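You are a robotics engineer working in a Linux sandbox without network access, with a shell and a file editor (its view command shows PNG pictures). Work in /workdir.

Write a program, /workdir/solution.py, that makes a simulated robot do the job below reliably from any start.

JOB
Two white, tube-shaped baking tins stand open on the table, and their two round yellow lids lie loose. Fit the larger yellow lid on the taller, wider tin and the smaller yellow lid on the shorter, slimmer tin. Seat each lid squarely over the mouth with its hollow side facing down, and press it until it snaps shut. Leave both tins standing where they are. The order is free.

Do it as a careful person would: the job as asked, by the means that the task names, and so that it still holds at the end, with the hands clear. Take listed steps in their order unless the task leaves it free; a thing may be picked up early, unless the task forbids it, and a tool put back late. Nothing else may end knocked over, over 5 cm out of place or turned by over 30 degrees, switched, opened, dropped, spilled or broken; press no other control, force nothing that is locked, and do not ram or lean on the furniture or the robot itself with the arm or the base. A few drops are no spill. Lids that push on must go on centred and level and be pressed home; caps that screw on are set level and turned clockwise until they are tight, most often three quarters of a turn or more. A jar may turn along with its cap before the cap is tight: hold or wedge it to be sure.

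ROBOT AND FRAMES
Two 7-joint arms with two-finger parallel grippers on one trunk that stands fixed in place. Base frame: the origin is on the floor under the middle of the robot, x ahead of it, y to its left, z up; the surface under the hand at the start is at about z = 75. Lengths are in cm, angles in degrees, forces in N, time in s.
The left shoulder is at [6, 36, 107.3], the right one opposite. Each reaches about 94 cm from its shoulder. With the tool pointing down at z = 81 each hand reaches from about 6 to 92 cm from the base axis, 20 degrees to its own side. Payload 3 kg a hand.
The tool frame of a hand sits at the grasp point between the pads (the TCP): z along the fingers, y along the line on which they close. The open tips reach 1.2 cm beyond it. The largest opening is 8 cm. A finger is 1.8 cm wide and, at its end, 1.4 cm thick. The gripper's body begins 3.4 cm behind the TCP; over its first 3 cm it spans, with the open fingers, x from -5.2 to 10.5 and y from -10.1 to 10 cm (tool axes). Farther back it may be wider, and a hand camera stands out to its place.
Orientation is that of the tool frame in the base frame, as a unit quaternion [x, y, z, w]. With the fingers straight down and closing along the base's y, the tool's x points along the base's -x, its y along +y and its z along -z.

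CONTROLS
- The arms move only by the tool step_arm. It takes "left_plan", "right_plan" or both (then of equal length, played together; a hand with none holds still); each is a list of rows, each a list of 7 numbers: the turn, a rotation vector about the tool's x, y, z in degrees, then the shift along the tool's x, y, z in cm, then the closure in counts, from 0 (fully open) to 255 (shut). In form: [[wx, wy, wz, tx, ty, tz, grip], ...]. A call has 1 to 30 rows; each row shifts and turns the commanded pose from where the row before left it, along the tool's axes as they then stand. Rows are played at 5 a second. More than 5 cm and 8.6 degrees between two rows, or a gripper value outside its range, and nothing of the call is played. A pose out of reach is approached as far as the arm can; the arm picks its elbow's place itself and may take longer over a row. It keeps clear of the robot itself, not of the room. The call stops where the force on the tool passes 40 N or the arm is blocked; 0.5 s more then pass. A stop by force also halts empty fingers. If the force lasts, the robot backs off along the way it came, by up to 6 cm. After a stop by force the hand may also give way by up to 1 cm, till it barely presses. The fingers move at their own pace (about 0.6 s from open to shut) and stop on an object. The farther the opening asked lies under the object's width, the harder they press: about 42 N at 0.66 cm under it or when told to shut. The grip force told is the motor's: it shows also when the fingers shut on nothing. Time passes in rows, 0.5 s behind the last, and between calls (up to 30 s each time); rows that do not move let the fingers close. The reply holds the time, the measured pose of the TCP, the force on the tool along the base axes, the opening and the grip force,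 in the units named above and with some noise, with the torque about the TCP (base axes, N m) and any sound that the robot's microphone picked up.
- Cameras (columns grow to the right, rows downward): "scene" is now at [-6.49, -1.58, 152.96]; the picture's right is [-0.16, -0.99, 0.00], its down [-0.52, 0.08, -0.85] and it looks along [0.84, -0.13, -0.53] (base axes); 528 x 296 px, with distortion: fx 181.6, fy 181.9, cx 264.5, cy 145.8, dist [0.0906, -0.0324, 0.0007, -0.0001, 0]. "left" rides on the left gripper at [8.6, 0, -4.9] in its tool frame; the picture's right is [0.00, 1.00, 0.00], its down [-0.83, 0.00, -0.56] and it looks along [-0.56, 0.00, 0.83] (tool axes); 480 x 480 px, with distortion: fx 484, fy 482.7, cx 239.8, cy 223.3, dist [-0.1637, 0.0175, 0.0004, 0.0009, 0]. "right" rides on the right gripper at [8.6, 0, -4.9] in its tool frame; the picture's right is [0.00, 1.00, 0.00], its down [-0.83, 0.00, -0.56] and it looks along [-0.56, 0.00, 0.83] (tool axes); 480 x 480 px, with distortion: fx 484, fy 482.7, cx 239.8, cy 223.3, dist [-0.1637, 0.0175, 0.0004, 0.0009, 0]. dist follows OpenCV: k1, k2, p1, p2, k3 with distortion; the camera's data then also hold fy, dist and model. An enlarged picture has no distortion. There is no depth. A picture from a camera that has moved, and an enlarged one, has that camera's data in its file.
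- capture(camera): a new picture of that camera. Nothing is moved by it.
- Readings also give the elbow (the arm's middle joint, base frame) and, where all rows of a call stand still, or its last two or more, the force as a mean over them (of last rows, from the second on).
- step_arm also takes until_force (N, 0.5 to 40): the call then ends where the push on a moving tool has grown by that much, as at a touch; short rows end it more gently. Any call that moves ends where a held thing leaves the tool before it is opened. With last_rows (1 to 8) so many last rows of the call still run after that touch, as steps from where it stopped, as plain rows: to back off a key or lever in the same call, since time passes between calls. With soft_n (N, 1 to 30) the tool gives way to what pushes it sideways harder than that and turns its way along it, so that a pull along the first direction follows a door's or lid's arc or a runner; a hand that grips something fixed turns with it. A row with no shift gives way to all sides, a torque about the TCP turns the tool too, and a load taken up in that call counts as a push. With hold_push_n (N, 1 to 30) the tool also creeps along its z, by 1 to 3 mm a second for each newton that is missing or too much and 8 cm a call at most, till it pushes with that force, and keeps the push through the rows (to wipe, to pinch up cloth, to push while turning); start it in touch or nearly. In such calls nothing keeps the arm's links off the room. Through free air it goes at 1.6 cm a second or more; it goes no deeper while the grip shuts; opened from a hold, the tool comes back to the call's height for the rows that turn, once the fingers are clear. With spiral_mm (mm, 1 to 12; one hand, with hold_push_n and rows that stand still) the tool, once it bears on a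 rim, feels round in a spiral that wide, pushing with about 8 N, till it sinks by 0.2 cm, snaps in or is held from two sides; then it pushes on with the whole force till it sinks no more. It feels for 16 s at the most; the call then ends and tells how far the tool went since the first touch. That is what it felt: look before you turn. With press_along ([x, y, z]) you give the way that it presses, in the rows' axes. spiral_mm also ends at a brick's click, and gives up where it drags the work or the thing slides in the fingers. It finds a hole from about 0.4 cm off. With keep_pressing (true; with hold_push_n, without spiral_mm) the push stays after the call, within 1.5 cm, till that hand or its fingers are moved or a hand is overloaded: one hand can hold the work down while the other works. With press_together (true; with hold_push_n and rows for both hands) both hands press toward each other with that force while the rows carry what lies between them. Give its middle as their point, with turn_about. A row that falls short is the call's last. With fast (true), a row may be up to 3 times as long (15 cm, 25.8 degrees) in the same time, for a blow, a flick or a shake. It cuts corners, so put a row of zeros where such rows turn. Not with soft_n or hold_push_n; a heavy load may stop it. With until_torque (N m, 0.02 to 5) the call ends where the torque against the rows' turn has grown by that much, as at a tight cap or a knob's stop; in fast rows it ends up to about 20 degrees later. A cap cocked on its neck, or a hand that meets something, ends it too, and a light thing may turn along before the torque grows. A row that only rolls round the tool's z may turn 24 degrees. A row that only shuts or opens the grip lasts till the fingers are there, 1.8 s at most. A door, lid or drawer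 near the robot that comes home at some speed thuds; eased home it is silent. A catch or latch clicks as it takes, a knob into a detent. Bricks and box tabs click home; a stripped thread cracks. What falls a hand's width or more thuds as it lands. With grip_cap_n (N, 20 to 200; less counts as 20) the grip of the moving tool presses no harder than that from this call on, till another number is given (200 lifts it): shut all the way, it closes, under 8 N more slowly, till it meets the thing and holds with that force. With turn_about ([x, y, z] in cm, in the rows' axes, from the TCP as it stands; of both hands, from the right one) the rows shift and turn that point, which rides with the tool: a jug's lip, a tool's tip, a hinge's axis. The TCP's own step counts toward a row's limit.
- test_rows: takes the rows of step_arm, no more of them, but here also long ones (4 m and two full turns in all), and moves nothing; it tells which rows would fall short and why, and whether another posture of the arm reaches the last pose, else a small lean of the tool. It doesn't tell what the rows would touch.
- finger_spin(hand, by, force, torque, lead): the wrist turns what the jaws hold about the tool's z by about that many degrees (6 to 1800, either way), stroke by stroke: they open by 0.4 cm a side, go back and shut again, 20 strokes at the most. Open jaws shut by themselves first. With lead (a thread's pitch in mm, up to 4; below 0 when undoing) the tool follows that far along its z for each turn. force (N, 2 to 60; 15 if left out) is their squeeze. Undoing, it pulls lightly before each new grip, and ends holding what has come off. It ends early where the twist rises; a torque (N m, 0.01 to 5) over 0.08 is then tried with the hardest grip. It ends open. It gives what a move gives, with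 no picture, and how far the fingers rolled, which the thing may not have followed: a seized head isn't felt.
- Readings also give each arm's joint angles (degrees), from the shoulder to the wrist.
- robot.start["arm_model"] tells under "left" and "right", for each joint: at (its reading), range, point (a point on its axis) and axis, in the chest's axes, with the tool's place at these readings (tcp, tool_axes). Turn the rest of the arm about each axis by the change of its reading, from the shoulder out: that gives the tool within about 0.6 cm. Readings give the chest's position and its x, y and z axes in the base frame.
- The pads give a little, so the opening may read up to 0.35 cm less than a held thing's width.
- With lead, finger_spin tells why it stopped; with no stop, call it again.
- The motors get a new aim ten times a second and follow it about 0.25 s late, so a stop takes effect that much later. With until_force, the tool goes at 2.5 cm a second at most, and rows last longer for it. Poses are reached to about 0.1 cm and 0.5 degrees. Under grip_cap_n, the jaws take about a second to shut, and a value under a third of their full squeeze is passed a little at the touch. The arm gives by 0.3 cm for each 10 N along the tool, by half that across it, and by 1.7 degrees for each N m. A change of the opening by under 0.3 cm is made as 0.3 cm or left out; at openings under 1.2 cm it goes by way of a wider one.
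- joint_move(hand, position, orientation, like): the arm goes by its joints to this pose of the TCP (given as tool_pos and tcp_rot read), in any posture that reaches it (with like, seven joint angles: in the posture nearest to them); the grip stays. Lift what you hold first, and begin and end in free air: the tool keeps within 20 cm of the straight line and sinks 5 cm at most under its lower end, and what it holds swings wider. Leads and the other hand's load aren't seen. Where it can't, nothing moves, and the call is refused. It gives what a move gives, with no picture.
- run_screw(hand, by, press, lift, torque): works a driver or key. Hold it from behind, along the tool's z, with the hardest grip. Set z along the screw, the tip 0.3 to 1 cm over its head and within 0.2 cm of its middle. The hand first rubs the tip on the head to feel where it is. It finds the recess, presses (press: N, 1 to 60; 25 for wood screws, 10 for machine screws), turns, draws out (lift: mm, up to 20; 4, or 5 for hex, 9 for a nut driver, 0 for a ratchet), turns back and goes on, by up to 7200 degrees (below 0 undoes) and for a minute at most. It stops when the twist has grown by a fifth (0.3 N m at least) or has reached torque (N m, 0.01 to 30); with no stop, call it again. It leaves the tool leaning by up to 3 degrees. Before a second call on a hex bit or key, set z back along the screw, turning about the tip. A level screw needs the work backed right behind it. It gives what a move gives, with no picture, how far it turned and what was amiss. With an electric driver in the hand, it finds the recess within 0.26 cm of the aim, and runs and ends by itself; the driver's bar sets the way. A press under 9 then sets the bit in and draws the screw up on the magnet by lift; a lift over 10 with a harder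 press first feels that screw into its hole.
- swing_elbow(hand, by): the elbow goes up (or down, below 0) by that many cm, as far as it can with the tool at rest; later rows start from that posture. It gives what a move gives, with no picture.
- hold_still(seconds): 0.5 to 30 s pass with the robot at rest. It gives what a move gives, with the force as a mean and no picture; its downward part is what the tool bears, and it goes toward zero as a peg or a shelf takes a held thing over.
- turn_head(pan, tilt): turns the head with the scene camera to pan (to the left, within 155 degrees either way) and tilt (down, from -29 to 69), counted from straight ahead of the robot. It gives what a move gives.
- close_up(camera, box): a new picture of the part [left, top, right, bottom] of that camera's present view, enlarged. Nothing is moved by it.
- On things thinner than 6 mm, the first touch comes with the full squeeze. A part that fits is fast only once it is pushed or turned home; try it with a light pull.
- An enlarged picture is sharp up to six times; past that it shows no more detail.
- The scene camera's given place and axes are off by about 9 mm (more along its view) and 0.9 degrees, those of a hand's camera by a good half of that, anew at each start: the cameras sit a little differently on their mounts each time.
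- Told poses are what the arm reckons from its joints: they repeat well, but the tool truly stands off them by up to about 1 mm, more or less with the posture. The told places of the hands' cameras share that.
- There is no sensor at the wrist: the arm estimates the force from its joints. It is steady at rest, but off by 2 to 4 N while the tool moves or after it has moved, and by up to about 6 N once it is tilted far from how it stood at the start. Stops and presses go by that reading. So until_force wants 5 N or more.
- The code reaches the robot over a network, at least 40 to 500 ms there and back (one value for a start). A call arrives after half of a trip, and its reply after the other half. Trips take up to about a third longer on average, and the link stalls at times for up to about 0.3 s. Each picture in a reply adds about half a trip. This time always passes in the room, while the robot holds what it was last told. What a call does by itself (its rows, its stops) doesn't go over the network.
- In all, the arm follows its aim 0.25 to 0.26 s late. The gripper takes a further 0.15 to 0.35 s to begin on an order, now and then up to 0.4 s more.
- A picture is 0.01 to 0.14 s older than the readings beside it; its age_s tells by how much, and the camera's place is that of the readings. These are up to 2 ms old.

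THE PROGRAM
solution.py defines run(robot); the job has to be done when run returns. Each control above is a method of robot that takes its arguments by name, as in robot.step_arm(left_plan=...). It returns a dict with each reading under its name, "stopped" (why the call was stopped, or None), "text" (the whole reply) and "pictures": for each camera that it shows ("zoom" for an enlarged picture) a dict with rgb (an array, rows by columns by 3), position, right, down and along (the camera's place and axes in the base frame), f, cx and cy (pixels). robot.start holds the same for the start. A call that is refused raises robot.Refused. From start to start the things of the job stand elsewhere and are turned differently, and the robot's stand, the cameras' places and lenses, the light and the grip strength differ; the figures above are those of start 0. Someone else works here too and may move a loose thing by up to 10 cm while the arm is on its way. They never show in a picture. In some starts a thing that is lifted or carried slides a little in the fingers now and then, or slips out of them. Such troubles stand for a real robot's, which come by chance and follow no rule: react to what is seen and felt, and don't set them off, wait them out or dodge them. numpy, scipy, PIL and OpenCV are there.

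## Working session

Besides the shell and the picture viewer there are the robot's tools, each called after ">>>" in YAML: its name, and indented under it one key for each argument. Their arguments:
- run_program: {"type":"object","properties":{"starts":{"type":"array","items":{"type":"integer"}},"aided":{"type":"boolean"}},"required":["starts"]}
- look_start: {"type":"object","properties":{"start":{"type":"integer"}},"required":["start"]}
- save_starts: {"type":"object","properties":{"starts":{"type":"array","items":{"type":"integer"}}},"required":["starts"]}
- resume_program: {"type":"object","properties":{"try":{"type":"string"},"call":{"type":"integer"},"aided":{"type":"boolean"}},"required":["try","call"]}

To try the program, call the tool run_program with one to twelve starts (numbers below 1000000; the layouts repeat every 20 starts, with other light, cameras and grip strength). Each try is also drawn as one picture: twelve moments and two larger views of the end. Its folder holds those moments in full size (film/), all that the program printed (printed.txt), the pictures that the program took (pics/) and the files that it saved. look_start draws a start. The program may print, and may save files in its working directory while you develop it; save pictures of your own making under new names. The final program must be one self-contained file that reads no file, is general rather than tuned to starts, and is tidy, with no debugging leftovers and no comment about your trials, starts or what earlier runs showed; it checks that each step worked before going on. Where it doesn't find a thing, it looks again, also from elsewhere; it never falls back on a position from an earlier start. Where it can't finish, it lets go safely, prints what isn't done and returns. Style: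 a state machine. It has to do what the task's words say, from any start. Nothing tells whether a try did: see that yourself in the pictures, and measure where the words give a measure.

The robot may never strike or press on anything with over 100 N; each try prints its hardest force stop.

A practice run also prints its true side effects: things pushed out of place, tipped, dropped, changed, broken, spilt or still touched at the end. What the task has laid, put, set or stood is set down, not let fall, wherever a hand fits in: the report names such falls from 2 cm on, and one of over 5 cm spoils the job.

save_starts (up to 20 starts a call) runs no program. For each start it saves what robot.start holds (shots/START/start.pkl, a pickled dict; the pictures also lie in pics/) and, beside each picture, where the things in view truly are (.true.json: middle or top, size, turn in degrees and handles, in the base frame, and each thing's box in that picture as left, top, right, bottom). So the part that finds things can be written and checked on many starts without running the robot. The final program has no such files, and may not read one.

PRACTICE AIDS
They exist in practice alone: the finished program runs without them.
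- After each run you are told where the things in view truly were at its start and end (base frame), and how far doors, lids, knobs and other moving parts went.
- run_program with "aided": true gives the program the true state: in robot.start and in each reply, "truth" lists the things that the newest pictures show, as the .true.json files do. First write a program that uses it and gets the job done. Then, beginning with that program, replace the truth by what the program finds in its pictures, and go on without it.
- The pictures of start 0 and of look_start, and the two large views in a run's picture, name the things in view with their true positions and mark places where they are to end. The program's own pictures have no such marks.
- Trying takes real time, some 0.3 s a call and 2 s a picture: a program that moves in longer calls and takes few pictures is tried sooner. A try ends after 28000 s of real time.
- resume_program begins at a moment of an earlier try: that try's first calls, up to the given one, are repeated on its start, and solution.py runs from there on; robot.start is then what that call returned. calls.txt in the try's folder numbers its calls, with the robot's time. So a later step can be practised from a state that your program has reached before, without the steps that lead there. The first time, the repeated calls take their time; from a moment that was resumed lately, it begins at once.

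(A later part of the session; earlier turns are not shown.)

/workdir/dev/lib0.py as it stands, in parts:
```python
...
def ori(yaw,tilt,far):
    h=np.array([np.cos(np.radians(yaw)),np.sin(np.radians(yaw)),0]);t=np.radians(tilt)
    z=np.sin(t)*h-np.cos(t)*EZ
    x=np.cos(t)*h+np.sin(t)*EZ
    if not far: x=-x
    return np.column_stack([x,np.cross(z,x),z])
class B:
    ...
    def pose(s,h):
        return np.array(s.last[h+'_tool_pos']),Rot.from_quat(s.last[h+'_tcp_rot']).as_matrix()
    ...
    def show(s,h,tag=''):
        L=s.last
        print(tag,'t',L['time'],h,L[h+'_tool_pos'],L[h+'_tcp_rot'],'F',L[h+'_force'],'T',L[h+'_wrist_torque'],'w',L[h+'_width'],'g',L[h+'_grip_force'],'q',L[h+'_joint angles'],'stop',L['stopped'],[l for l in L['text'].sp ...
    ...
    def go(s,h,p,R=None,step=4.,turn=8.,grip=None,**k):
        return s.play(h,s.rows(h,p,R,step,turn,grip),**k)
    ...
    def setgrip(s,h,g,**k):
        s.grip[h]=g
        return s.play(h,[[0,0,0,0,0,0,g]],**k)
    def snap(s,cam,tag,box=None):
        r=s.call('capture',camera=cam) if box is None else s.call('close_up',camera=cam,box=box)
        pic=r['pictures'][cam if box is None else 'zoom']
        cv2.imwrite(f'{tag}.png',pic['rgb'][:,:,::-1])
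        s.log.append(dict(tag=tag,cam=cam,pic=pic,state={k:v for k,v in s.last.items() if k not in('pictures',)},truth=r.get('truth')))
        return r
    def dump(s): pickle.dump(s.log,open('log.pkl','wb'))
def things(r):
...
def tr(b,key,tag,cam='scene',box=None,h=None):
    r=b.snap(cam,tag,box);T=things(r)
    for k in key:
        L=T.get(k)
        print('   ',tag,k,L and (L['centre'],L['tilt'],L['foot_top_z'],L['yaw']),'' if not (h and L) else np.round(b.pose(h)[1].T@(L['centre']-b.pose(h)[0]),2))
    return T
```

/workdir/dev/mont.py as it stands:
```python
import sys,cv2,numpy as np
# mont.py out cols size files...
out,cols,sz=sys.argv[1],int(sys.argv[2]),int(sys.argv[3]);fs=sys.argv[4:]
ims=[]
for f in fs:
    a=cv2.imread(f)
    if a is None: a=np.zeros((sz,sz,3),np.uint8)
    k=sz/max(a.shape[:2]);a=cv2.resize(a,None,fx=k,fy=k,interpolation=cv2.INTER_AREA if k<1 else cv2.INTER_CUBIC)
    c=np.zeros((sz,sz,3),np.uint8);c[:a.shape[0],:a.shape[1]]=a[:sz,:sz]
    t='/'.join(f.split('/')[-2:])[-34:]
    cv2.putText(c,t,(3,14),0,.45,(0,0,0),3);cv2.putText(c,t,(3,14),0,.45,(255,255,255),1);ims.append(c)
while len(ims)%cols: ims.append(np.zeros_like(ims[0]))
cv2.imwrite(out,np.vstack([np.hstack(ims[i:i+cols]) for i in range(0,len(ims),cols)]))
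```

>>> run_program:
  starts: [0,3,5,6,9,19]
  aided: true

```text
start 0: the program ran to its end; ended at 90 s after 38 calls; force stops 0; side effects: none; picture: runs/005_start0/film.png
truly, at the start (base frame, cm): cocoa tin middle [78.7, -5.6, 81.3], turned 48.0 degrees; empty baking powder tin middle [68.4, -22.2, 80.0], turned -119.0 degrees; lid middle [65.0, 16.0, 75.9], turned -90.0 degrees; lid middle [63.0, -12.0, 75.9], turned -90.0 degrees; lid middle [87.0, 27.0, 85.3], turned -80.0 degrees; choc spread jar middle [87.0, 27.0, 80.5], turned -80.0 degrees; teaspoon middle [85.0, 15.0, 75.7], turned -15.0 degrees
truly, at the end (base frame, cm): cocoa tin middle [78.7, -5.6, 81.3], turned 48.0 degrees; empty baking powder tin middle [68.4, -22.2, 80.0], turned -119.0 degrees; lid middle [70.8, 15.9, 75.9], turned -85.0 degrees; teaspoon middle [85.0, 15.0, 75.7], turned -15.0 degrees; lid middle [63.0, -12.0, 75.9], turned -90.0 degrees; mug middle [103.9, 1.3, 79.8], turned -20.0 degrees
09, 0.29] w 7.99 g 0.0 q [24.6, 36.0, -7.7, 125.3, -28.7, 2.2, 47.5] stop None []
pushed t 7.9 left [62.66, 15.99, 76.65] [0.001, 0.988, -0.002, 0.156] F [0.8, 0.7, 1.4] T [-0.21, 0.16, 0.28] w 7.99 g 0.1 q [23.0, 37.0, -6.3, 123.0, -28.1, 3.4, 46.3] stop None []
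grip0 t 9.1 left [62.65, 16.0, 76.63] [0.001, 0.988, -0.002, 0.156] F [0.7, 0.7, 1.5] T [-0.22, 0.16, 0.28] w 7.87 g 19.8 q [23.0, 37.0, -6.3, 123.0, -28.1, 3.4, 46.3] stop None []
    a18 L ([65.3, 16.0, 75.9], 0, [75.0, 76.8], -90.0) [-2.3   0.01  1.51]
hold t 31.0 left [62.59, 15.99, 78.17] [0.001, 0.988, -0.002, 0.156] F [-1.0, 0.1, 0.8] T [-0.18, 0.11, 0.08] w 7.87 g 19.7 q [22.3, 34.6, -5.4, 124.0, -27.8, 4.9, 45.6] stop None []
    b18 L ([65.2, 15.9, 77.4], 0, [76.5, 78.3], -90.0) [-2.25 -0.08  1.54]
grip1 t 35.9 left [62.55, 16.01, 76.67] [0.001, 0.988, -0.002, 0.156] F [-2.0, 0.0, 0.6] T [-0.07, -0.1, 0.27] w 7.82 g 20.3 q [23.2, 36.9, -6.5, 123.3, -28.0, 3.2, 46.2] stop None []
grip2 t 43.0 left [62.45, 16.04, 76.68] [0.001, 0.988, -0.002, 0.156] F [-1.1, -0.4, 2.1] T [-0.01, 0.05, 0.27] w 0.02 g 0.0 q [23.4, 36.8, -6.6, 123.5, -28.0, 3.1, 46.3] stop None []
    c18 L ([67.9, 15.9, 75.9], 0, [75.0, 76.8], -81.0) 
down t 49.1 left [64.61, 15.93, 76.5] [0.001, 1.0, -0.001, 0.001] F [-1.3, -1.5, 0.1] T [0.02, -0.23, 0.23] w 7.99 g 0.1 q [6.9, 40.9, 11.7, 109.4, -14.8, 31.0, 28.5] stop None []
pushed t 51.2 left [65.84, 15.89, 76.51] [0.001, 1.0, -0.001, 0.001] F [-1.6, -0.8, -0.5] T [-0.27, 0.0, -0.04] w 7.99 g 0.0 q [6.9, 42.3, 11.7, 106.5, -14.6, 32.5, 27.8] stop None []
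grip0 t 52.9 left [65.83, 15.89, 76.51] [0.001, 1.0, -0.001, 0.001] F [-1.6, -0.5, -0.2] T [-0.3, -0.01, -0.03] w 7.73 g 18.4 q [6.9, 42.3, 11.7, 106.6, -14.5, 32.4, 27.8] stop None []
    a0 L ([68.3, 15.9, 75.9], 0, [75.0, 76.8], -79.0) [-2.47  0.02  0.61]
hold t 74.9 left [65.81, 15.89, 77.94] [0.001, 1.0, -0.001, 0.001] F [-0.4, -0.2, -0.6] T [-0.22, 0.05, -0.11] w 7.73 g 18.7 q [6.6, 40.5, 12.1, 107.3, -14.1, 33.6, 27.5] stop None []
    b0 L ([68.3, 15.9, 77.3], 0, [76.4, 78.3], -79.0) [-2.49  0.02  0.64]
grip1 t 79.8 left [65.75, 15.84, 76.51] [0.001, 1.0, -0.001, 0.002] F [-1.4, -3.2, 0.5] T [0.09, 0.11, 0.11] w 7.42 g 16.1 q [7.1, 42.1, 11.5, 106.8, -14.5, 32.3, 27.9] stop None []
grip2 t 86.7 left [65.62, 15.94, 76.51] [0.001, 1.0, -0.001, 0.002] F [-0.9, -1.8, 0.3] T [0.03, 0.12, 0.19] w 0.0 g 0.2 q [7.1, 41.9, 11.5, 107.2, -14.5, 32.0, 27.9] stop None []
    c0 L ([70.8, 15.9, 75.9], 0, [75.0, 76.8], -85.0)

start 3: the program ran to its end; ended at 55 s after 24 calls; force stops 0; side effects: none; picture: runs/005_start3/film.png
truly, at the start (base frame, cm): cocoa tin middle [80.3, -5.7, 81.3], turned -34.0 degrees; empty baking powder tin middle [72.9, -43.1, 80.0], turned 49.0 degrees; lid middle [65.0, 16.0, 75.9], turned -90.0 degrees; lid middle [63.0, -12.0, 75.9], turned -90.0 degrees
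truly, at the end (base frame, cm): cocoa tin middle [80.3, -5.7, 81.3], turned -34.0 degrees; empty baking powder tin middle [72.9, -43.1, 80.0], turned 49.0 degrees; lid middle [73.6, 17.4, 75.9], turned -17.0 degrees; teaspoon middle [85.0, 15.0, 75.7], turned -15.0 degrees; lid middle [63.0, -12.0, 75.9], turned -90.0 degrees; mug middle [103.9, 1.3, 79.8], turned -20.0 degrees; kitchen scale middle [99.0, 46.0, 75.9], turned -86.0 degrees
down t 6.2 left [61.51, 15.98, 76.65] [0.002, 0.988, -0.001, 0.157] F [0.4, 0.0, 1.4] T [0.17, 0.25, 0.02] w 8.0 g 0.0 q [27.6, 36.2, -9.6, 125.8, -21.4, 1.3, 41.8] stop None []
pushed t 8.1 left [62.66, 16.01, 76.72] [0.002, 0.988, -0.001, 0.157] F [0.2, -1.3, -1.1] T [0.12, -0.06, 0.04] w 8.0 g 0.1 q [26.0, 37.0, -8.3, 123.7, -21.1, 2.6, 40.7] stop None []
grip0 t 9.3 left [62.65, 16.0, 76.72] [0.002, 0.988, -0.001, 0.157] F [0.2, -1.3, -1.1] T [0.12, -0.03, 0.06] w 7.87 g 20.0 q [26.0, 37.0, -8.4, 123.7, -21.1, 2.6, 40.7] stop None []
    a18 L ([65.3, 16.0, 75.9], 0, [75.0, 76.8], -89.0) [-2.27  0.01  1.6 ]
hold t 31.3 left [62.66, 15.99, 78.2] [0.002, 0.988, -0.001, 0.157] F [0.2, 0.7, -2.0] T [0.09, 0.04, -0.23] w 7.87 g 19.5 q [25.5, 34.8, -7.8, 124.6, -20.9, 4.1, 40.2] stop None []
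    b18 L ([65.3, 16.0, 77.4], 0, [76.5, 78.3], -89.0) [-2.26  0.02  1.58]
grip1 t 38.6 left [62.59, 16.0, 76.69] [0.002, 0.988, -0.001, 0.157] F [0.9, 0.3, 0.0] T [0.06, 0.24, -0.12] w 0.0 g 30.9 q [26.1, 37.0, -8.5, 123.9, -20.9, 2.5, 40.7] stop None []
    c18 L ([69.9, 17.0, 75.9], 0, [75.0, 76.8], -31.0) 
down t 45.2 left [66.64, 16.98, 76.52] [0.002, 1.0, 0.001, 0.003] F [0.5, -1.2, 0.2] T [0.05, 0.19, 0.03] w 8.0 g 0.1 q [10.7, 42.2, 6.8, 105.8, -8.9, 32.3, 23.1] stop None []
pushed t 47.3 left [67.88, 17.03, 76.49] [0.001, 1.0, 0.001, 0.003] F [-0.6, -0.5, -0.2] T [-0.11, -0.01, -0.11] w 8.0 g 0.1 q [10.5, 43.7, 6.7, 102.8, -8.8, 33.7, 22.6] stop None []
grip0 t 51.3 left [67.87, 17.03, 76.48] [0.001, 1.0, 0.001, 0.003] F [-0.5, -0.5, -0.2] T [-0.11, -0.02, -0.12] w 0.0 g 24.9 q [10.5, 43.7, 6.7, 102.9, -8.8, 33.7, 22.6] stop None []
    c0 L ([73.6, 17.4, 75.9], 0, [75.0, 76.8], -17.0)

start 5: the program ran to its end; ended at 59 s after 27 calls; force stops 0; side effects: none; picture: runs/005_start5/film.png
truly, at the start (base frame, cm): cocoa tin middle [88.0, 11.2, 81.3], turned -149.0 degrees; empty baking powder tin middle [63.4, -22.9, 80.0], turned 39.0 degrees; lid middle [65.0, 26.0, 75.9], turned -90.0 degrees; lid middle [87.0, 37.0, 85.3], turned -80.0 degrees; choc spread jar middle [87.0, 37.0, 80.5], turned -80.0 degrees; teaspoon middle [85.0, 25.0, 75.7], turned -15.0 degrees; lid middle [63.0, -2.0, 75.9], turned -90.0 degrees
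truly, at the end (base frame, cm): cocoa tin middle [88.0, 11.2, 81.3], turned -149.0 degrees; empty baking powder tin middle [63.4, -22.9, 80.0], turned 39.0 degrees; lid middle [71.0, 26.2, 75.9], turned -115.0 degrees; teaspoon middle [85.0, 25.0, 75.7], turned -15.0 degrees; lid middle [63.0, -2.0, 75.9], turned -90.0 degrees; mug middle [103.9, 11.3, 79.8], turned -20.0 degrees
truly, parts that move: kitchen scale tare button slides from 0 (shut) to 2 (open) mm: -0 at the start, -0 to -0 on the way, -0 at the end
down t 5.9 left [61.48, 26.03, 76.63] [0.001, 0.988, -0.001, 0.156] F [1.7, -0.2, -0.6] T [-0.1, 0.27, 0.01] w 8.0 g 0.1 q [14.6, 34.0, -6.9, 131.4, -20.0, -3.1, 29.5] stop None []
pushed t 7.8 left [62.66, 26.04, 76.67] [0.001, 0.988, -0.001, 0.156] F [-0.4, -1.4, -1.0] T [0.03, 0.07, -0.1] w 8.0 g 0.0 q [13.2, 34.8, -5.7, 129.2, -19.8, -1.7, 28.8] stop None []
grip0 t 8.8 left [62.66, 26.04, 76.67] [0.0, 0.988, -0.001, 0.156] F [-0.4, -1.3, -1.0] T [0.02, 0.07, -0.09] w 7.88 g 19.9 q [13.2, 34.8, -5.7, 129.2, -19.8, -1.7, 28.9] stop None []
    a18 L ([65.3, 26.0, 75.9], 0, [75.0, 76.8], -90.0) [-2.27 -0.04  1.55]
hold t 31.0 left [62.69, 26.03, 78.2] [0.0, 0.988, -0.001, 0.156] F [-0.1, -0.1, -1.4] T [-0.05, -0.15, -0.12] w 7.88 g 19.2 q [12.5, 32.4, -4.9, 130.1, -19.7, -0.1, 28.4] stop None []
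    b18 L ([65.3, 26.0, 77.4], 0, [76.5, 78.4], -90.0) [-2.24 -0.03  1.57]
grip1 t 35.8 left [62.55, 26.02, 76.67] [0.001, 0.988, -0.001, 0.156] F [-0.1, -0.6, -0.3] T [0.05, 0.01, -0.02] w 7.84 g 19.8 q [13.4, 34.8, -5.8, 129.4, -19.6, -1.8, 28.8] stop None []
grip2 t 42.3 left [62.46, 26.04, 76.69] [0.0, 0.988, 0.0, 0.156] F [0.1, -1.0, -0.4] T [0.24, 0.08, -0.13] w 0.0 g 0.1 q [13.7, 34.7, -6.1, 129.6, -19.6, -2.0, 28.9] stop None []
    c18 L ([67.9, 26.0, 75.9], 0, [75.0, 76.8], -123.0) 
down t 48.8 left [64.69, 25.99, 76.48] [0.001, 1.0, 0.001, -0.001] F [0.2, -0.6, -0.1] T [0.03, 0.1, -0.15] w 8.0 g 0.1 q [1.2, 37.7, 8.0, 115.0, -10.6, 28.1, 16.8] stop None []
pushed t 50.9 left [65.88, 26.06, 76.52] [0.001, 1.0, 0.001, -0.001] F [0.0, -0.5, -1.1] T [-0.02, 0.01, -0.19] w 8.0 g 0.0 q [0.0, 39.1, 9.0, 112.3, -11.8, 29.6, 17.3] stop None []
grip0 t 54.8 left [65.86, 26.06, 76.51] [0.001, 1.0, 0.001, -0.001] F [-0.1, -0.4, -1.0] T [-0.02, 0.0, -0.19] w 0.0 g 18.1 q [0.0, 39.1, 9.0, 112.3, -11.8, 29.6, 17.3] stop None []
    c0 L ([71.0, 26.2, 75.9], 0, [75.0, 76.8], -115.0)

start 6: the program ran to its end; ended at 65 s after 27 calls; force stops 0; side effects: none; picture: runs/005_start6/film.png
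truly, at the start (base frame, cm): cocoa tin middle [86.7, 5.7, 81.3], turned 149.0 degrees; empty baking powder tin middle [66.6, -21.2, 80.0], turned 109.0 degrees; lid middle [65.0, 21.0, 75.9], turned -90.0 degrees; lid middle [63.0, -7.0, 75.9], turned -90.0 degrees; lid middle [87.0, 32.0, 85.3], turned -80.0 degrees
truly, at the end (base frame, cm): cocoa tin middle [86.7, 5.7, 81.3], turned 149.0 degrees; empty baking powder tin middle [66.6, -21.2, 80.0], turned 109.0 degrees; lid middle [71.0, 21.0, 75.9], turned -74.0 degrees; lid middle [63.0, -7.0, 75.9], turned -90.0 degrees; mug middle [103.9, 6.3, 79.8], turned -20.0 degrees
down t 6.3 left [61.46, 21.07, 76.68] [0.001, 0.988, 0.001, 0.154] F [-1.0, -0.7, 2.7] T [0.06, -0.18, -0.01] w 8.0 g 0.0 q [21.6, 34.8, -8.7, 129.1, -20.8, -0.7, 35.9] stop None []
pushed t 8.3 left [62.58, 21.02, 76.68] [0.001, 0.988, 0.001, 0.154] F [-2.6, -2.3, 0.1] T [0.15, -0.37, 0.06] w 8.0 g 0.0 q [20.2, 35.7, -7.5, 126.9, -20.6, 0.6, 35.1] stop None []
grip0 t 9.8 left [62.68, 21.01, 76.65] [0.001, 0.988, 0.001, 0.154] F [-3.0, -0.5, 0.1] T [-0.05, -0.43, 0.0] w 7.88 g 17.0 q [20.2, 35.8, -7.4, 126.7, -20.5, 0.6, 35.1] stop None []
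    a18 L ([65.3, 21.0, 75.9], 0, [75.0, 76.8], -90.0) [-2.27 -0.01  1.51]
hold t 32.5 left [62.63, 21.02, 78.12] [0.001, 0.988, 0.001, 0.154] F [-2.1, 0.4, -0.1] T [0.01, -0.38, 0.02] w 7.87 g 17.3 q [19.6, 33.4, -6.8, 127.6, -20.4, 2.1, 34.6] stop None []
    b18 L ([65.3, 21.0, 77.4], 0, [76.5, 78.3], -90.0) [-2.32 -0.02  1.5 ]
grip1 t 38.5 left [62.54, 21.0, 76.7] [0.001, 0.988, 0.001, 0.154] F [-1.9, -0.1, 0.4] T [0.1, -0.36, 0.03] w 7.83 g 17.8 q [20.4, 35.6, -7.6, 127.0, -20.4, 0.5, 35.0] stop None []
grip2 t 46.0 left [62.4, 21.0, 76.72] [0.001, 0.988, 0.001, 0.154] F [-2.0, 0.1, 0.7] T [0.09, -0.35, -0.01] w 0.0 g 34.1 q [20.5, 35.5, -7.7, 127.2, -20.4, 0.4, 35.1] stop None []
    c18 L ([67.9, 20.9, 75.9], 0, [75.0, 76.8], -84.0) 
down t 53.6 left [64.65, 20.99, 76.51] [-0.001, 1.0, 0.001, 0.001] F [-2.0, -0.8, 2.6] T [0.08, -0.26, -0.08] w 8.0 g 0.0 q [6.7, 38.7, 7.3, 112.9, -9.6, 28.9, 20.9] stop None []
pushed t 55.9 left [65.81, 20.99, 76.47] [-0.001, 1.0, 0.001, 0.001] F [-3.4, -0.8, 0.1] T [0.02, -0.43, 0.04] w 8.0 g 0.1 q [6.6, 40.0, 7.3, 110.2, -9.5, 30.2, 20.5] stop None []
grip0 t 60.8 left [65.8, 20.98, 76.5] [-0.001, 1.0, 0.001, 0.001] F [-3.5, 0.3, -0.9] T [-0.05, -0.4, 0.03] w 0.1 g 0.2 q [6.7, 40.0, 7.2, 110.3, -9.5, 30.2, 20.5] stop None []
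    c0 L ([71.0, 21.0, 75.9], 0, [75.0, 76.8], -74.0)

start 9: the program ran to its end; ended at 88 s after 35 calls; force stops 0; side effects: none; picture: runs/005_start9/film.png
truly, at the start (base frame, cm): cocoa tin middle [82.9, 1.6, 81.3], turned -25.0 degrees; empty baking powder tin middle [56.5, -30.5, 80.0], turned -105.0 degrees; lid middle [65.0, 21.0, 75.9], turned -90.0 degrees; lid middle [63.0, -7.0, 75.9], turned -90.0 degrees; lid middle [87.0, 32.0, 85.3], turned -80.0 degrees; teaspoon middle [85.0, 20.0, 75.7], turned -15.0 degrees; choc spread jar middle [87.0, 32.0, 80.5], turned -80.0 degrees
truly, at the end (base frame, cm): cocoa tin middle [82.9, 1.6, 81.3], turned -25.0 degrees; empty baking powder tin middle [56.5, -30.5, 80.0], turned -105.0 degrees; lid middle [71.1, 20.9, 75.9], turned -82.0 degrees; teaspoon middle [85.0, 20.0, 75.7], turned -15.0 degrees; lid middle [63.0, -7.0, 75.9], turned -90.0 degrees; mug middle [103.9, 6.3, 79.8], turned -20.0 degrees
down t 6.0 left [61.43, 20.99, 76.6] [0.0, 0.988, 0.001, 0.156] F [-1.8, 0.0, 0.0] T [-0.06, -0.28, 0.2] w 7.99 g 0.0 q [22.0, 34.9, -9.0, 129.1, -20.9, -1.1, 36.4] stop None []
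pushed t 7.8 left [62.64, 21.03, 76.67] [0.0, 0.988, 0.001, 0.156] F [-3.0, 0.0, -1.8] T [-0.07, -0.3, -0.09] w 7.99 g 0.0 q [20.4, 35.8, -7.7, 126.9, -20.7, 0.3, 35.5] stop None []
grip0 t 9.1 left [62.63, 21.04, 76.66] [0.0, 0.988, 0.001, 0.156] F [-3.0, 0.0, -1.8] T [-0.07, -0.34, -0.08] w 7.88 g 20.4 q [20.4, 35.8, -7.8, 126.9, -20.7, 0.2, 35.5] stop None []
    a18 L ([65.2, 21.0, 75.9], 0, [75.0, 76.8], -90.0) [-2.21 -0.04  1.51]
hold t 31.1 left [62.64, 21.01, 78.15] [0.0, 0.988, 0.001, 0.157] F [-0.8, 0.7, -3.2] T [-0.07, -0.18, -0.07] w 7.87 g 21.0 q [19.9, 33.4, -7.1, 127.8, -20.6, 1.8, 35.0] stop None []
    b18 L ([65.2, 21.0, 77.4], 0, [76.5, 78.3], -90.0) [-2.2  -0.01  1.51]
grip1 t 36.0 left [62.56, 21.0, 76.66] [0.0, 0.988, 0.001, 0.157] F [0.2, 0.5, -1.1] T [0.05, -0.14, 0.1] w 7.83 g 20.0 q [20.8, 35.7, -8.0, 127.1, -20.5, 0.0, 35.5] stop None []
grip2 t 42.5 left [62.44, 21.02, 76.66] [0.0, 0.988, 0.001, 0.157] F [0.4, 0.1, -0.8] T [0.13, -0.01, 0.08] w 0.0 g 4.6 q [20.9, 35.6, -8.1, 127.3, -20.5, -0.1, 35.6] stop None []
    c18 L ([67.9, 21.0, 75.9], 0, [75.0, 76.8], -72.0) 
down t 49.1 left [64.63, 20.99, 76.45] [0.001, 1.0, 0.001, 0.002] F [-1.0, -0.4, -1.9] T [0.03, -0.11, 0.21] w 7.99 g 0.1 q [6.6, 38.7, 7.3, 113.0, -9.9, 28.7, 21.0] stop None []
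pushed t 51.2 left [65.87, 21.03, 76.44] [0.001, 1.0, 0.001, 0.002] F [-1.4, -1.1, -3.8] T [0.13, -0.05, -0.02] w 7.99 g 0.0 q [6.5, 40.1, 7.3, 110.2, -9.7, 30.1, 20.5] stop None []
grip0 t 52.8 left [65.87, 21.01, 76.45] [0.001, 1.0, 0.001, 0.002] F [-1.6, -0.9, -3.7] T [0.12, -0.07, -0.01] w 6.48 g 0.0 q [6.5, 40.1, 7.3, 110.2, -9.7, 30.1, 20.5] stop stopped in row 1 (left hand): the held thing left the tool; the commanded pose is now the measured one []
    a0 L ([69.6, 21.0, 75.9], 0, [75.0, 76.8], -84.0) [-3.73 -0.    0.56]
hold t 75.0 left [65.9, 21.02, 77.94] [0.001, 1.0, 0.001, -0.001] F [-0.5, 0.2, -2.8] T [0.19, 0.06, -0.01] w 0.0 g 4.7 q [6.1, 38.3, 7.8, 110.5, -9.2, 31.9, 20.0] stop None []
    b0 L ([70.8, 20.9, 75.9], 0, [75.0, 76.8], -83.0) [-4.9  -0.11  2.03]
grip1 t 83.8 left [65.8, 20.96, 76.45] [0.0, 1.0, 0.0, 0.002] F [-0.6, -0.9, -2.6] T [0.19, -0.11, -0.01] w 0.0 g 27.0 q [6.6, 40.1, 7.3, 110.3, -9.5, 30.0, 20.3] stop None []
    c0 L ([71.1, 20.9, 75.9], 0, [75.0, 76.8], -82.0)

start 19: the program ran to its end; ended at 58 s after 27 calls; force stops 0; side effects: none; picture: runs/005_start19/film.png
truly, at the start (base frame, cm): cocoa tin middle [84.4, -5.8, 81.3], turned -156.0 degrees; empty baking powder tin middle [67.1, -31.8, 80.0], turned -167.0 degrees; lid middle [60.0, 16.0, 75.9], turned -90.0 degrees; lid middle [58.0, -12.0, 75.9], turned -90.0 degrees; lid middle [82.0, 27.0, 85.3], turned -80.0 degrees; choc spread jar middle [82.0, 27.0, 80.5], turned -80.0 degrees; teaspoon middle [80.0, 15.0, 75.7], turned -15.0 degrees
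truly, at the end (base frame, cm): cocoa tin middle [84.4, -5.8, 81.3], turned -156.0 degrees; empty baking powder tin middle [67.1, -31.8, 80.0], turned -167.0 degrees; lid middle [66.4, 16.5, 75.9], turned -80.0 degrees; teaspoon middle [80.0, 15.0, 75.7], turned -15.0 degrees; lid middle [58.0, -12.0, 75.9], turned -90.0 degrees; mug middle [98.9, 1.3, 79.8], turned -20.0 degrees
truly, parts that move: kitchen scale tare button slides from 0 (shut) to 2 (open) mm: -0 at the start, -0 to -0 on the way, -0 at the end
down t 5.8 left [56.48, 16.0, 76.68] [0.001, 0.988, -0.001, 0.156] F [0.3, 0.2, 0.2] T [-0.19, 0.03, 0.28] w 7.99 g 0.0 q [30.1, 32.6, -13.3, 132.4, -42.6, -1.8, 62.5] stop None []
pushed t 7.8 left [57.67, 16.03, 76.69] [0.001, 0.988, 0.0, 0.156] F [1.1, 1.5, 0.7] T [-0.38, 0.07, 0.15] w 7.99 g 0.1 q [27.5, 33.3, -11.0, 130.5, -41.7, -0.4, 60.8] stop None []
grip0 t 9.0 left [57.66, 16.02, 76.69] [0.001, 0.988, 0.0, 0.156] F [1.2, 1.5, 0.7] T [-0.38, 0.07, 0.14] w 7.86 g 19.5 q [27.5, 33.3, -11.0, 130.5, -41.7, -0.4, 60.8] stop None []
    a18 L ([60.3, 16.0, 75.9], 0, [75.0, 76.8], -90.0) [-2.27 -0.02  1.56]
hold t 31.5 left [57.67, 16.05, 78.16] [0.001, 0.988, 0.0, 0.156] F [0.6, 2.0, 0.2] T [-0.44, 0.04, -0.06] w 7.86 g 19.0 q [25.8, 30.8, -9.2, 131.5, -41.2, 1.3, 59.5] stop None []
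    b18 L ([60.3, 16.0, 77.3], 0, [76.4, 78.2], -90.0) [-2.24 -0.05  1.63]
grip1 t 37.1 left [57.58, 16.02, 76.71] [0.001, 0.988, -0.001, 0.156] F [0.0, 0.4, 0.6] T [-0.09, 0.01, 0.29] w 7.83 g 19.5 q [27.7, 33.2, -11.2, 130.7, -41.5, -0.5, 60.7] stop None []
grip2 t 43.2 left [57.46, 16.01, 76.67] [0.001, 0.988, 0.0, 0.156] F [-0.3, 0.7, 0.1] T [0.08, -0.13, 0.19] w 0.0 g 0.0 q [28.0, 33.2, -11.4, 130.8, -41.6, -0.7, 60.8] stop None []
    c18 L ([63.1, 16.5, 75.9], 0, [75.0, 76.8], -83.0) 
down t 50.1 left [59.9, 16.52, 76.49] [0.001, 1.0, -0.001, 0.002] F [0.5, 1.4, 0.2] T [-0.3, -0.16, 0.18] w 7.99 g 0.0 q [3.0, 36.3, 15.3, 119.6, -20.4, 26.3, 33.8] stop None []
pushed t 52.3 left [61.05, 16.51, 76.51] [0.001, 1.0, -0.001, 0.001] F [0.0, 1.6, 0.4] T [-0.43, 0.02, 0.03] w 7.99 g 0.0 q [2.9, 37.4, 15.3, 117.3, -20.1, 27.6, 33.1] stop None []
grip0 t 53.7 left [61.05, 16.52, 76.52] [0.001, 1.0, -0.001, 0.001] F [0.0, 1.6, 0.3] T [-0.43, 0.01, 0.02] w 5.86 g 0.1 q [3.0, 37.4, 15.3, 117.3, -20.1, 27.6, 33.1] stop stopped in row 1 (left hand): the held thing left the tool; the commanded pose is now the measured one []
    c0 L ([66.4, 16.5, 75.9], 0, [75.0, 76.8], -80.0)
```

```bash
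cd /workdir/dev && cat > e5.py <<'EOF'
def run(robot):
    b=B(robot)
    T=things(robot.start);c=np.array(T['l']['centre']);t=np.array(T['t']['centre'])
    h='right';R=ori(0,0,False)
    b.go(h,c+[0,0,22],R)
    b.go(h,c+[0,0,5],R)
    b.go(h,[c[0],c[1],77.2],R,step=1)
    b.setgrip(h,255,grip_cap_n=20);b.show(h,'grip')
    f0=b.last['right_force'][2]
    for z in np.arange(77.0,76.0,-.2):
        b.go(h,[c[0],c[1],z],R);L=b.last;print('z %.2f -> %.2f F %.1f g %.1f'%(z,L['right_tool_pos'][2],L['right_force'][2]-f0,L['right_grip_force']))
    b.setgrip(h,0)
    b.go(h,[c[0],c[1],76.5],R,step=1)
    b.setgrip(h,255,grip_cap_n=30)
    b.go(h,[c[0],c[1],92],R,step=2)
    b.go(h,[t[0],t[1],92],R,step=2)
    T=tr(b,'lt','a0',h,h=h)
    if b.last['right_width']<6: b.show(h,'lost');return
    t=np.array(T['t']['centre'])
    off=np.array(T['l']['centre'])-b.pose(h)[0]
    p=t-off
    for d in [(.1,0),(.2,0),(.3,0),(-.1,0),(-.2,0),(-.3,0)]:
        b.go(h,[p[0]+d[0],p[1]+d[1],87],R,step=1)
        r=b.go(h,[p[0]+d[0],p[1]+d[1],85.5],R,step=.15,until_force=5)
        print(d,np.round(b.pose(h)[0]-[p[0],p[1],86.5],2),b.last['right_force'],r['stopped'] is not None)
        q=b.cmd[h][0];b.go(h,[q[0],q[1],87],R,step=1)
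    tr(b,'lt','a1',h,h=h)
EOF
cat lib0.py e5.py > ../solution.py
```

```text
(no output)
```

>>> run_program:
  starts: [0,5,9,6]
  aided: true

```text
start 0: the program ran to its end; ended at 44 s after 34 calls; force stops 0; side effects: baking powder/cap is still touched; picture: runs/006_start0/film.png
truly, at the start (base frame, cm): cocoa tin middle [78.7, -5.6, 81.3], turned 48.0 degrees; empty baking powder tin middle [68.4, -22.2, 80.0], turned -119.0 degrees; lid middle [65.0, 16.0, 75.9], turned -90.0 degrees; lid middle [63.0, -12.0, 75.9], turned -90.0 degrees; lid middle [87.0, 27.0, 85.3], turned -80.0 degrees; choc spread jar middle [87.0, 27.0, 80.5], turned -80.0 degrees; teaspoon middle [85.0, 15.0, 75.7], turned -15.0 degrees
truly, at the end (base frame, cm): cocoa tin middle [78.7, -5.6, 81.3], turned 48.0 degrees; empty baking powder tin middle [68.4, -22.2, 80.0], turned -119.0 degrees; lid middle [68.2, -22.3, 86.3], turned -90.0 degrees; lid middle [65.0, 16.0, 75.9], turned -90.0 degrees; checked tea towel middle [97.9, -30.7, 75.2], its own corners [[92.0, -49.5, 75.1], [91.9, -49.4, 75.3], [117.4, -33.5, 75.3], [117.4, -33.6, 75.1]], 51% lying open; lid middle [87.0, 27.0, 85.3], turned -80.0 degrees; steel mixing bowl middle [107.6, -23.5, 80.2], turned -90.0 degrees; choc spread jar middle [87.0, 27.0, 80.5], turned -80.0 degrees; teaspoon middle [85.0, 15.0, 75.7], turned -15.0 degrees; mug middle [103.9, 1.3, 79.8], turned -20.0 degrees
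grip t 7.0 right [62.96, -11.91, 77.25] [0.0, 1.0, -0.001, 0.001] F [0.0, 0.2, -0.3] T [-0.14, -0.18, -0.07] w 6.74 g 20.6 q [16.4, 39.2, 6.4, 110.2, -8.1, 31.0, 28.3] stop None []
z 77.00 -> 77.24 F 4.8 g 20.6
z 76.80 -> 77.21 F 7.3 g 19.5
z 76.60 -> 77.21 F 12.1 g 20.1
z 76.40 -> 77.13 F 15.9 g 20.5
z 76.20 -> 77.13 F 19.0 g 20.3
    a0 l ([68.4, -22.1, 91.4], 0, [90.5, 92.3], -90.0) [0.   0.1  0.67]
    a0 t ([68.4, -22.2, 80.0], 0, [75.0, 85.0], -119.0) [ 0.    0.   12.07]
(0.1, 0) [0.16 0.01 0.  ] [0.8, -1.5, -0.2] True
(0.2, 0) [ 0.17  0.04 -0.07] [0.8, -0.7, -0.1] True
(0.3, 0) [ 0.27  0.02 -0.07] [2.1, -0.5, 0.4] True
(-0.1, 0) [-0.06 -0.05  0.08] [0.1, 0.0, 0.1] True
(-0.2, 0) [-0.23  0.03  0.07] [0.4, -0.5, -0.3] True
(-0.3, 0) [-0.25  0.02  0.06] [1.2, -0.3, -0.1] True
    a1 l ([68.2, -22.3, 86.3], 0, [85.4, 87.3], -90.0) [-0.08  0.08  0.66]
    a1 t ([68.4, -22.2, 80.0], 0, [75.0, 85.0], -119.0) [-0.31  0.18  6.96]

start 5: the program ran to its end; ended at 44 s after 34 calls; force stops 0; side effects: baking powder/cap is still touched; picture: runs/006_start5/film.png
truly, at the start (base frame, cm): cocoa tin middle [88.0, 11.2, 81.3], turned -149.0 degrees; empty baking powder tin middle [63.4, -22.9, 80.0], turned 39.0 degrees; lid middle [65.0, 26.0, 75.9], turned -90.0 degrees; lid middle [87.0, 37.0, 85.3], turned -80.0 degrees; choc spread jar middle [87.0, 37.0, 80.5], turned -80.0 degrees; teaspoon middle [85.0, 25.0, 75.7], turned -15.0 degrees; lid middle [63.0, -2.0, 75.9], turned -90.0 degrees
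truly, at the end (base frame, cm): cocoa tin middle [88.0, 11.2, 81.3], turned -149.0 degrees; empty baking powder tin middle [63.4, -22.9, 80.0], turned 39.0 degrees; lid middle [63.0, -22.9, 86.4], turned -90.0 degrees; lid middle [65.0, 26.0, 75.9], turned -90.0 degrees; lid middle [87.0, 37.0, 85.3], turned -80.0 degrees; choc spread jar middle [87.0, 37.0, 80.5], turned -80.0 degrees; checked tea towel middle [97.9, -20.7, 75.2], its own corners [[92.0, -39.5, 75.1], [91.9, -39.4, 75.3], [117.4, -23.5, 75.3], [117.5, -23.6, 75.1]], 51% lying open; teaspoon middle [85.0, 25.0, 75.7], turned -15.0 degrees
grip t 6.5 right [63.05, -2.03, 77.15] [0.0, 1.0, 0.0, -0.001] F [-1.0, -0.3, 0.8] T [0.02, -0.2, -0.05] w 6.75 g 18.9 q [24.2, 45.3, 7.1, 98.5, -8.4, 36.9, 36.0] stop None []
z 77.00 -> 77.15 F 6.3 g 17.9
z 76.80 -> 77.15 F 8.4 g 18.1
z 76.60 -> 77.13 F 12.4 g 18.2
z 76.40 -> 77.10 F 14.2 g 18.0
z 76.20 -> 77.09 F 18.0 g 18.0
    a0 l ([63.5, -23.0, 91.4], 0, [90.5, 92.3], -90.0) [-0.11 -0.07  0.62]
    a0 t ([63.4, -22.9, 80.0], 0, [75.0, 85.0], 39.0) [-6.000e-02  1.000e-02  1.202e+01]
(0.1, 0) [ 0.24 -0.03  0.02] [0.8, 0.4, 1.8] True
(0.2, 0) [ 0.13 -0.01  0.03] [-0.1, 1.5, 2.0] True
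(0.3, 0) [ 0.34 -0.04  0.04] [-0.8, -0.2, 1.1] True
(-0.1, 0) [-0.08  0.04  0.06] [-2.8, 0.8, 1.3] True
(-0.2, 0) [-0.22  0.06  0.04] [-1.2, 1.3, 2.0] True
(-0.3, 0) [-0.33 -0.06  0.03] [-2.6, 3.3, 0.8] True
    a1 l ([63.0, -22.9, 86.4], 0, [85.5, 87.3], -90.0) [-0.05 -0.03  0.65]
    a1 t ([63.4, -22.9, 80.0], 0, [75.0, 85.0], 39.0) [-0.48 -0.04  7.05]

start 9: the program ran to its end; ended at 47 s after 34 calls; force stops 0; side effects: baking powder/cap is still touched; picture: runs/006_start9/film.png
truly, at the start (base frame, cm): cocoa tin middle [82.9, 1.6, 81.3], turned -25.0 degrees; empty baking powder tin middle [56.5, -30.5, 80.0], turned -105.0 degrees; lid middle [65.0, 21.0, 75.9], turned -90.0 degrees; lid middle [63.0, -7.0, 75.9], turned -90.0 degrees; lid middle [87.0, 32.0, 85.3], turned -80.0 degrees; teaspoon middle [85.0, 20.0, 75.7], turned -15.0 degrees; choc spread jar middle [87.0, 32.0, 80.5], turned -80.0 degrees
truly, at the end (base frame, cm): cocoa tin middle [82.9, 1.6, 81.3], turned -25.0 degrees; empty baking powder tin middle [56.0, -30.5, 80.0], turned -101.0 degrees; lid middle [56.2, -30.5, 85.8], turned -79.0 degrees; lid middle [65.0, 21.0, 75.9], turned -90.0 degrees; lid middle [87.0, 32.0, 85.3], turned -80.0 degrees; teaspoon middle [85.0, 20.0, 75.7], turned -15.0 degrees; choc spread jar middle [87.0, 32.0, 80.5], turned -80.0 degrees; checked tea towel middle [97.9, -25.7, 75.2], its own corners [[92.0, -44.5, 75.1], [91.9, -44.4, 75.3], [117.4, -28.5, 75.3], [117.4, -28.6, 75.1]], 51% lying open
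grip t 7.2 right [62.98, -6.98, 77.16] [0.001, 1.0, 0.0, 0.001] F [0.5, 0.6, 2.1] T [-0.06, 0.21, -0.03] w 6.75 g 17.7 q [19.5, 42.0, 7.7, 104.9, -9.3, 33.6, 33.1] stop None []
z 77.00 -> 77.16 F 3.5 g 17.3
z 76.80 -> 77.15 F 7.2 g 17.0
z 76.60 -> 77.13 F 11.1 g 17.2
z 76.40 -> 77.13 F 15.7 g 17.7
z 76.20 -> 77.11 F 20.6 g 17.5
    a0 l ([56.6, -30.5, 91.4], 0, [90.4, 92.3], -82.0) [-0.11  0.06  0.65]
    a0 t ([56.5, -30.5, 80.0], 0, [75.0, 85.0], -105.0) [-0.03  0.06 12.05]
(0.1, 0) [ 0.11 -0.03 -0.84] [-1.3, -0.4, 2.3] True
(0.2, 0) [ 0.22  0.01 -0.45] [0.4, 0.3, 1.5] True
(0.3, 0) [0.27 0.   0.24] [-0.8, 0.2, 1.2] True
(-0.1, 0) [-0.06  0.01 -0.15] [-0.5, 1.3, 1.8] True
(-0.2, 0) [-0.27  0.01 -0.16] [-0.2, 1.1, 1.5] True
(-0.3, 0) [-0.27 -0.01 -0.21] [-0.7, 0.5, 0.9] True
    a1 l ([56.2, -30.5, 85.8], 13, [84.0, 87.5], -79.0) [-0.09  0.06  1.21]
    a1 t ([56.0, -30.5, 80.0], 0, [75.0, 85.0], -101.0) [0.14 0.07 7.01]

start 6: the program ran to its end; ended at 54 s after 34 calls; force stops 0; side effects: baking powder/cap is still touched; picture: runs/006_start6/film.png
truly, at the start (base frame, cm): cocoa tin middle [86.7, 5.7, 81.3], turned 149.0 degrees; empty baking powder tin middle [66.6, -21.2, 80.0], turned 109.0 degrees; lid middle [65.0, 21.0, 75.9], turned -90.0 degrees; lid middle [63.0, -7.0, 75.9], turned -90.0 degrees; lid middle [87.0, 32.0, 85.3], turned -80.0 degrees
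truly, at the end (base frame, cm): cocoa tin middle [86.7, 5.7, 81.3], turned 149.0 degrees; empty baking powder tin middle [66.3, -21.1, 80.0], turned 112.0 degrees; lid middle [66.3, -21.3, 86.3], turned -90.0 degrees; lid middle [65.0, 21.0, 75.9], turned -90.0 degrees; checked tea towel middle [97.9, -25.7, 75.2], its own corners [[92.0, -44.5, 75.1], [91.9, -44.4, 75.3], [117.4, -28.5, 75.3], [117.4, -28.6, 75.1]], 51% lying open; steel mixing bowl middle [107.6, -18.5, 80.2], turned -90.0 degrees; lid middle [87.0, 32.0, 85.3], turned -80.0 degrees
grip t 7.7 right [62.96, -7.02, 77.21] [0.0, 1.0, 0.0, 0.0] F [-0.2, -1.1, -0.3] T [0.24, -0.17, -0.1] w 6.75 g 21.9 q [18.1, 42.1, 9.0, 104.9, -10.9, 33.8, 34.0] stop None []
z 77.00 -> 77.21 F 4.0 g 21.4
z 76.80 -> 77.16 F 8.1 g 21.8
z 76.60 -> 77.15 F 10.8 g 21.5
z 76.40 -> 77.13 F 14.3 g 21.6
z 76.20 -> 77.12 F 17.4 g 21.5
    a0 l ([66.6, -21.2, 91.3], 0, [90.4, 92.2], -90.0) [-0.05 -0.01  0.68]
    a0 t ([66.6, -21.2, 80.0], 0, [75.0, 85.0], 109.0) [-7.000e-02 -1.000e-02  1.198e+01]
(0.1, 0) [ 0.16 -0.04 -0.04] [0.3, -1.1, -0.6] True
(0.2, 0) [ 0.17 -0.05 -0.97] [-0.4, -0.3, 0.6] False
(0.3, 0) [ 0.28 -0.03 -0.16] [0.5, -1.1, -0.5] True
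(-0.1, 0) [-0.16  0.03 -0.93] [-0.9, -0.9, 1.4] False
(-0.2, 0) [-0.24  0.07  0.04] [-0.1, -0.6, -0.2] True
(-0.3, 0) [-0.3  -0.08  0.07] [-0.3, -1.0, -0.3] True
    a1 l ([66.3, -21.3, 86.3], 0, [85.4, 87.3], -90.0) [-0.07 -0.05  0.67]
    a1 t ([66.3, -21.1, 80.0], 0, [75.0, 85.0], 112.0) [-0.08  0.15  6.97]
```

```bash
cd /workdir/dev && cat >> lib0.py <<'EOF'
def proj(pic,P):
    d=np.atleast_2d(P)-pic['position'];x=d@pic['right']/(d@pic['along']);y=d@pic['down']/(d@pic['along'])
    if 'dist' in pic:
        k1,k2,p1,p2,k3=pic['dist'];r2=x*x+y*y;g=1+k1*r2+k2*r2*r2+k3*r2**3
        x,y=x*g+2*p1*x*y+p2*(r2+2*x*x),y*g+p1*(r2+2*y*y)+2*p2*x*y
    return np.stack([pic['f']*x+pic['cx'],pic.get('fy',pic['f'])*y+pic['cy']],-1)
EOF
cat > e6.py <<'EOF'
def run(robot):
    b=B(robot)
    # right hand looks at the left hand's fingers
    Rl=ori(0,0,False)
    b.go('left',[55,12,103],Rl)
    Rr=ori(90,56,False)
    b.go('right',[55,-25,110],ori(90,0,False))
    b.go('right',[55,-9,106],Rr);b.show('right')
    r=b.snap('right','f0');pic=r['pictures']['right']
    for i,P in enumerate([[55,16,103],[55,8,103]]):
        u=proj(pic,P)[0];print(u)
        b.snap('right',f'f1_{i}',[int(u[0]-45),int(u[1]-45),int(u[0]+45),int(u[1]+45)])
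    b.go('left',[55,12,103],ori(-35,0,False))
    r=b.snap('right','f2');pic=r['pictures']['right']
    p,R=b.pose('left')
    u=proj(pic,p+4*R[:,1])[0];b.snap('right','f3',[int(u[0]-45),int(u[1]-45),int(u[0]+45),int(u[1]+45)])
    b.go('left',[55,12,103],ori(-90,0,False))
    r=b.snap('right','f4');pic=r['pictures']['right']
    p,R=b.pose('left')
    u=proj(pic,p+4*R[:,1])[0];b.snap('right','f5',[int(u[0]-45),int(u[1]-45),int(u[0]+45),int(u[1]+45)])
    b.snap('left','f6',[0,370,110,480])
    b.dump()
EOF
cat lib0.py e6.py > ../solution.py
```

```text
(no output)
```

>>> run_program:
  starts: [0]
  aided: true

```text
start 0: the program ran to its end; ended at 12 s after 13 calls; force stops 0; side effects: none; picture: runs/007_start0/film.png
truly, at the start (base frame, cm): cocoa tin middle [78.7, -5.6, 81.3], turned 48.0 degrees; empty baking powder tin middle [68.4, -22.2, 80.0], turned -119.0 degrees; lid middle [65.0, 16.0, 75.9], turned -90.0 degrees; lid middle [63.0, -12.0, 75.9], turned -90.0 degrees; lid middle [87.0, 27.0, 85.3], turned -80.0 degrees; choc spread jar middle [87.0, 27.0, 80.5], turned -80.0 degrees; teaspoon middle [85.0, 15.0, 75.7], turned -15.0 degrees
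truly, at the end (base frame, cm): cocoa tin middle [78.7, -5.6, 81.3], turned 48.0 degrees; empty baking powder tin middle [68.4, -22.2, 80.0], turned -119.0 degrees; lid middle [65.0, 16.0, 75.9], turned -90.0 degrees; lid middle [63.0, -12.0, 75.9], turned -90.0 degrees; lid middle [87.0, 27.0, 85.3], turned -80.0 degrees; teaspoon middle [85.0, 15.0, 75.7], turned -15.0 degrees; choc spread jar middle [87.0, 27.0, 80.5], turned -80.0 degrees
 t 6.1 right [54.99, -8.99, 105.93] [0.625, -0.624, -0.332, -0.332] F [0.4, 3.1, 1.4] T [-0.44, -0.22, 0.0] w 7.99 g 0.0 q [17.8, -0.3, -1.4, 129.6, 70.4, 57.6, -118.5] stop None []
[239.75491567 243.11011341]
[239.89122953 249.82687318]
```

```bash
cd /workdir/runs/007_start0; python3 ../../dev/mont.py /tmp/m.png 4 400 f0.png f1_0.png f2.png f3.png f4.png f5.png f6.png
```

```text
(no output)
```

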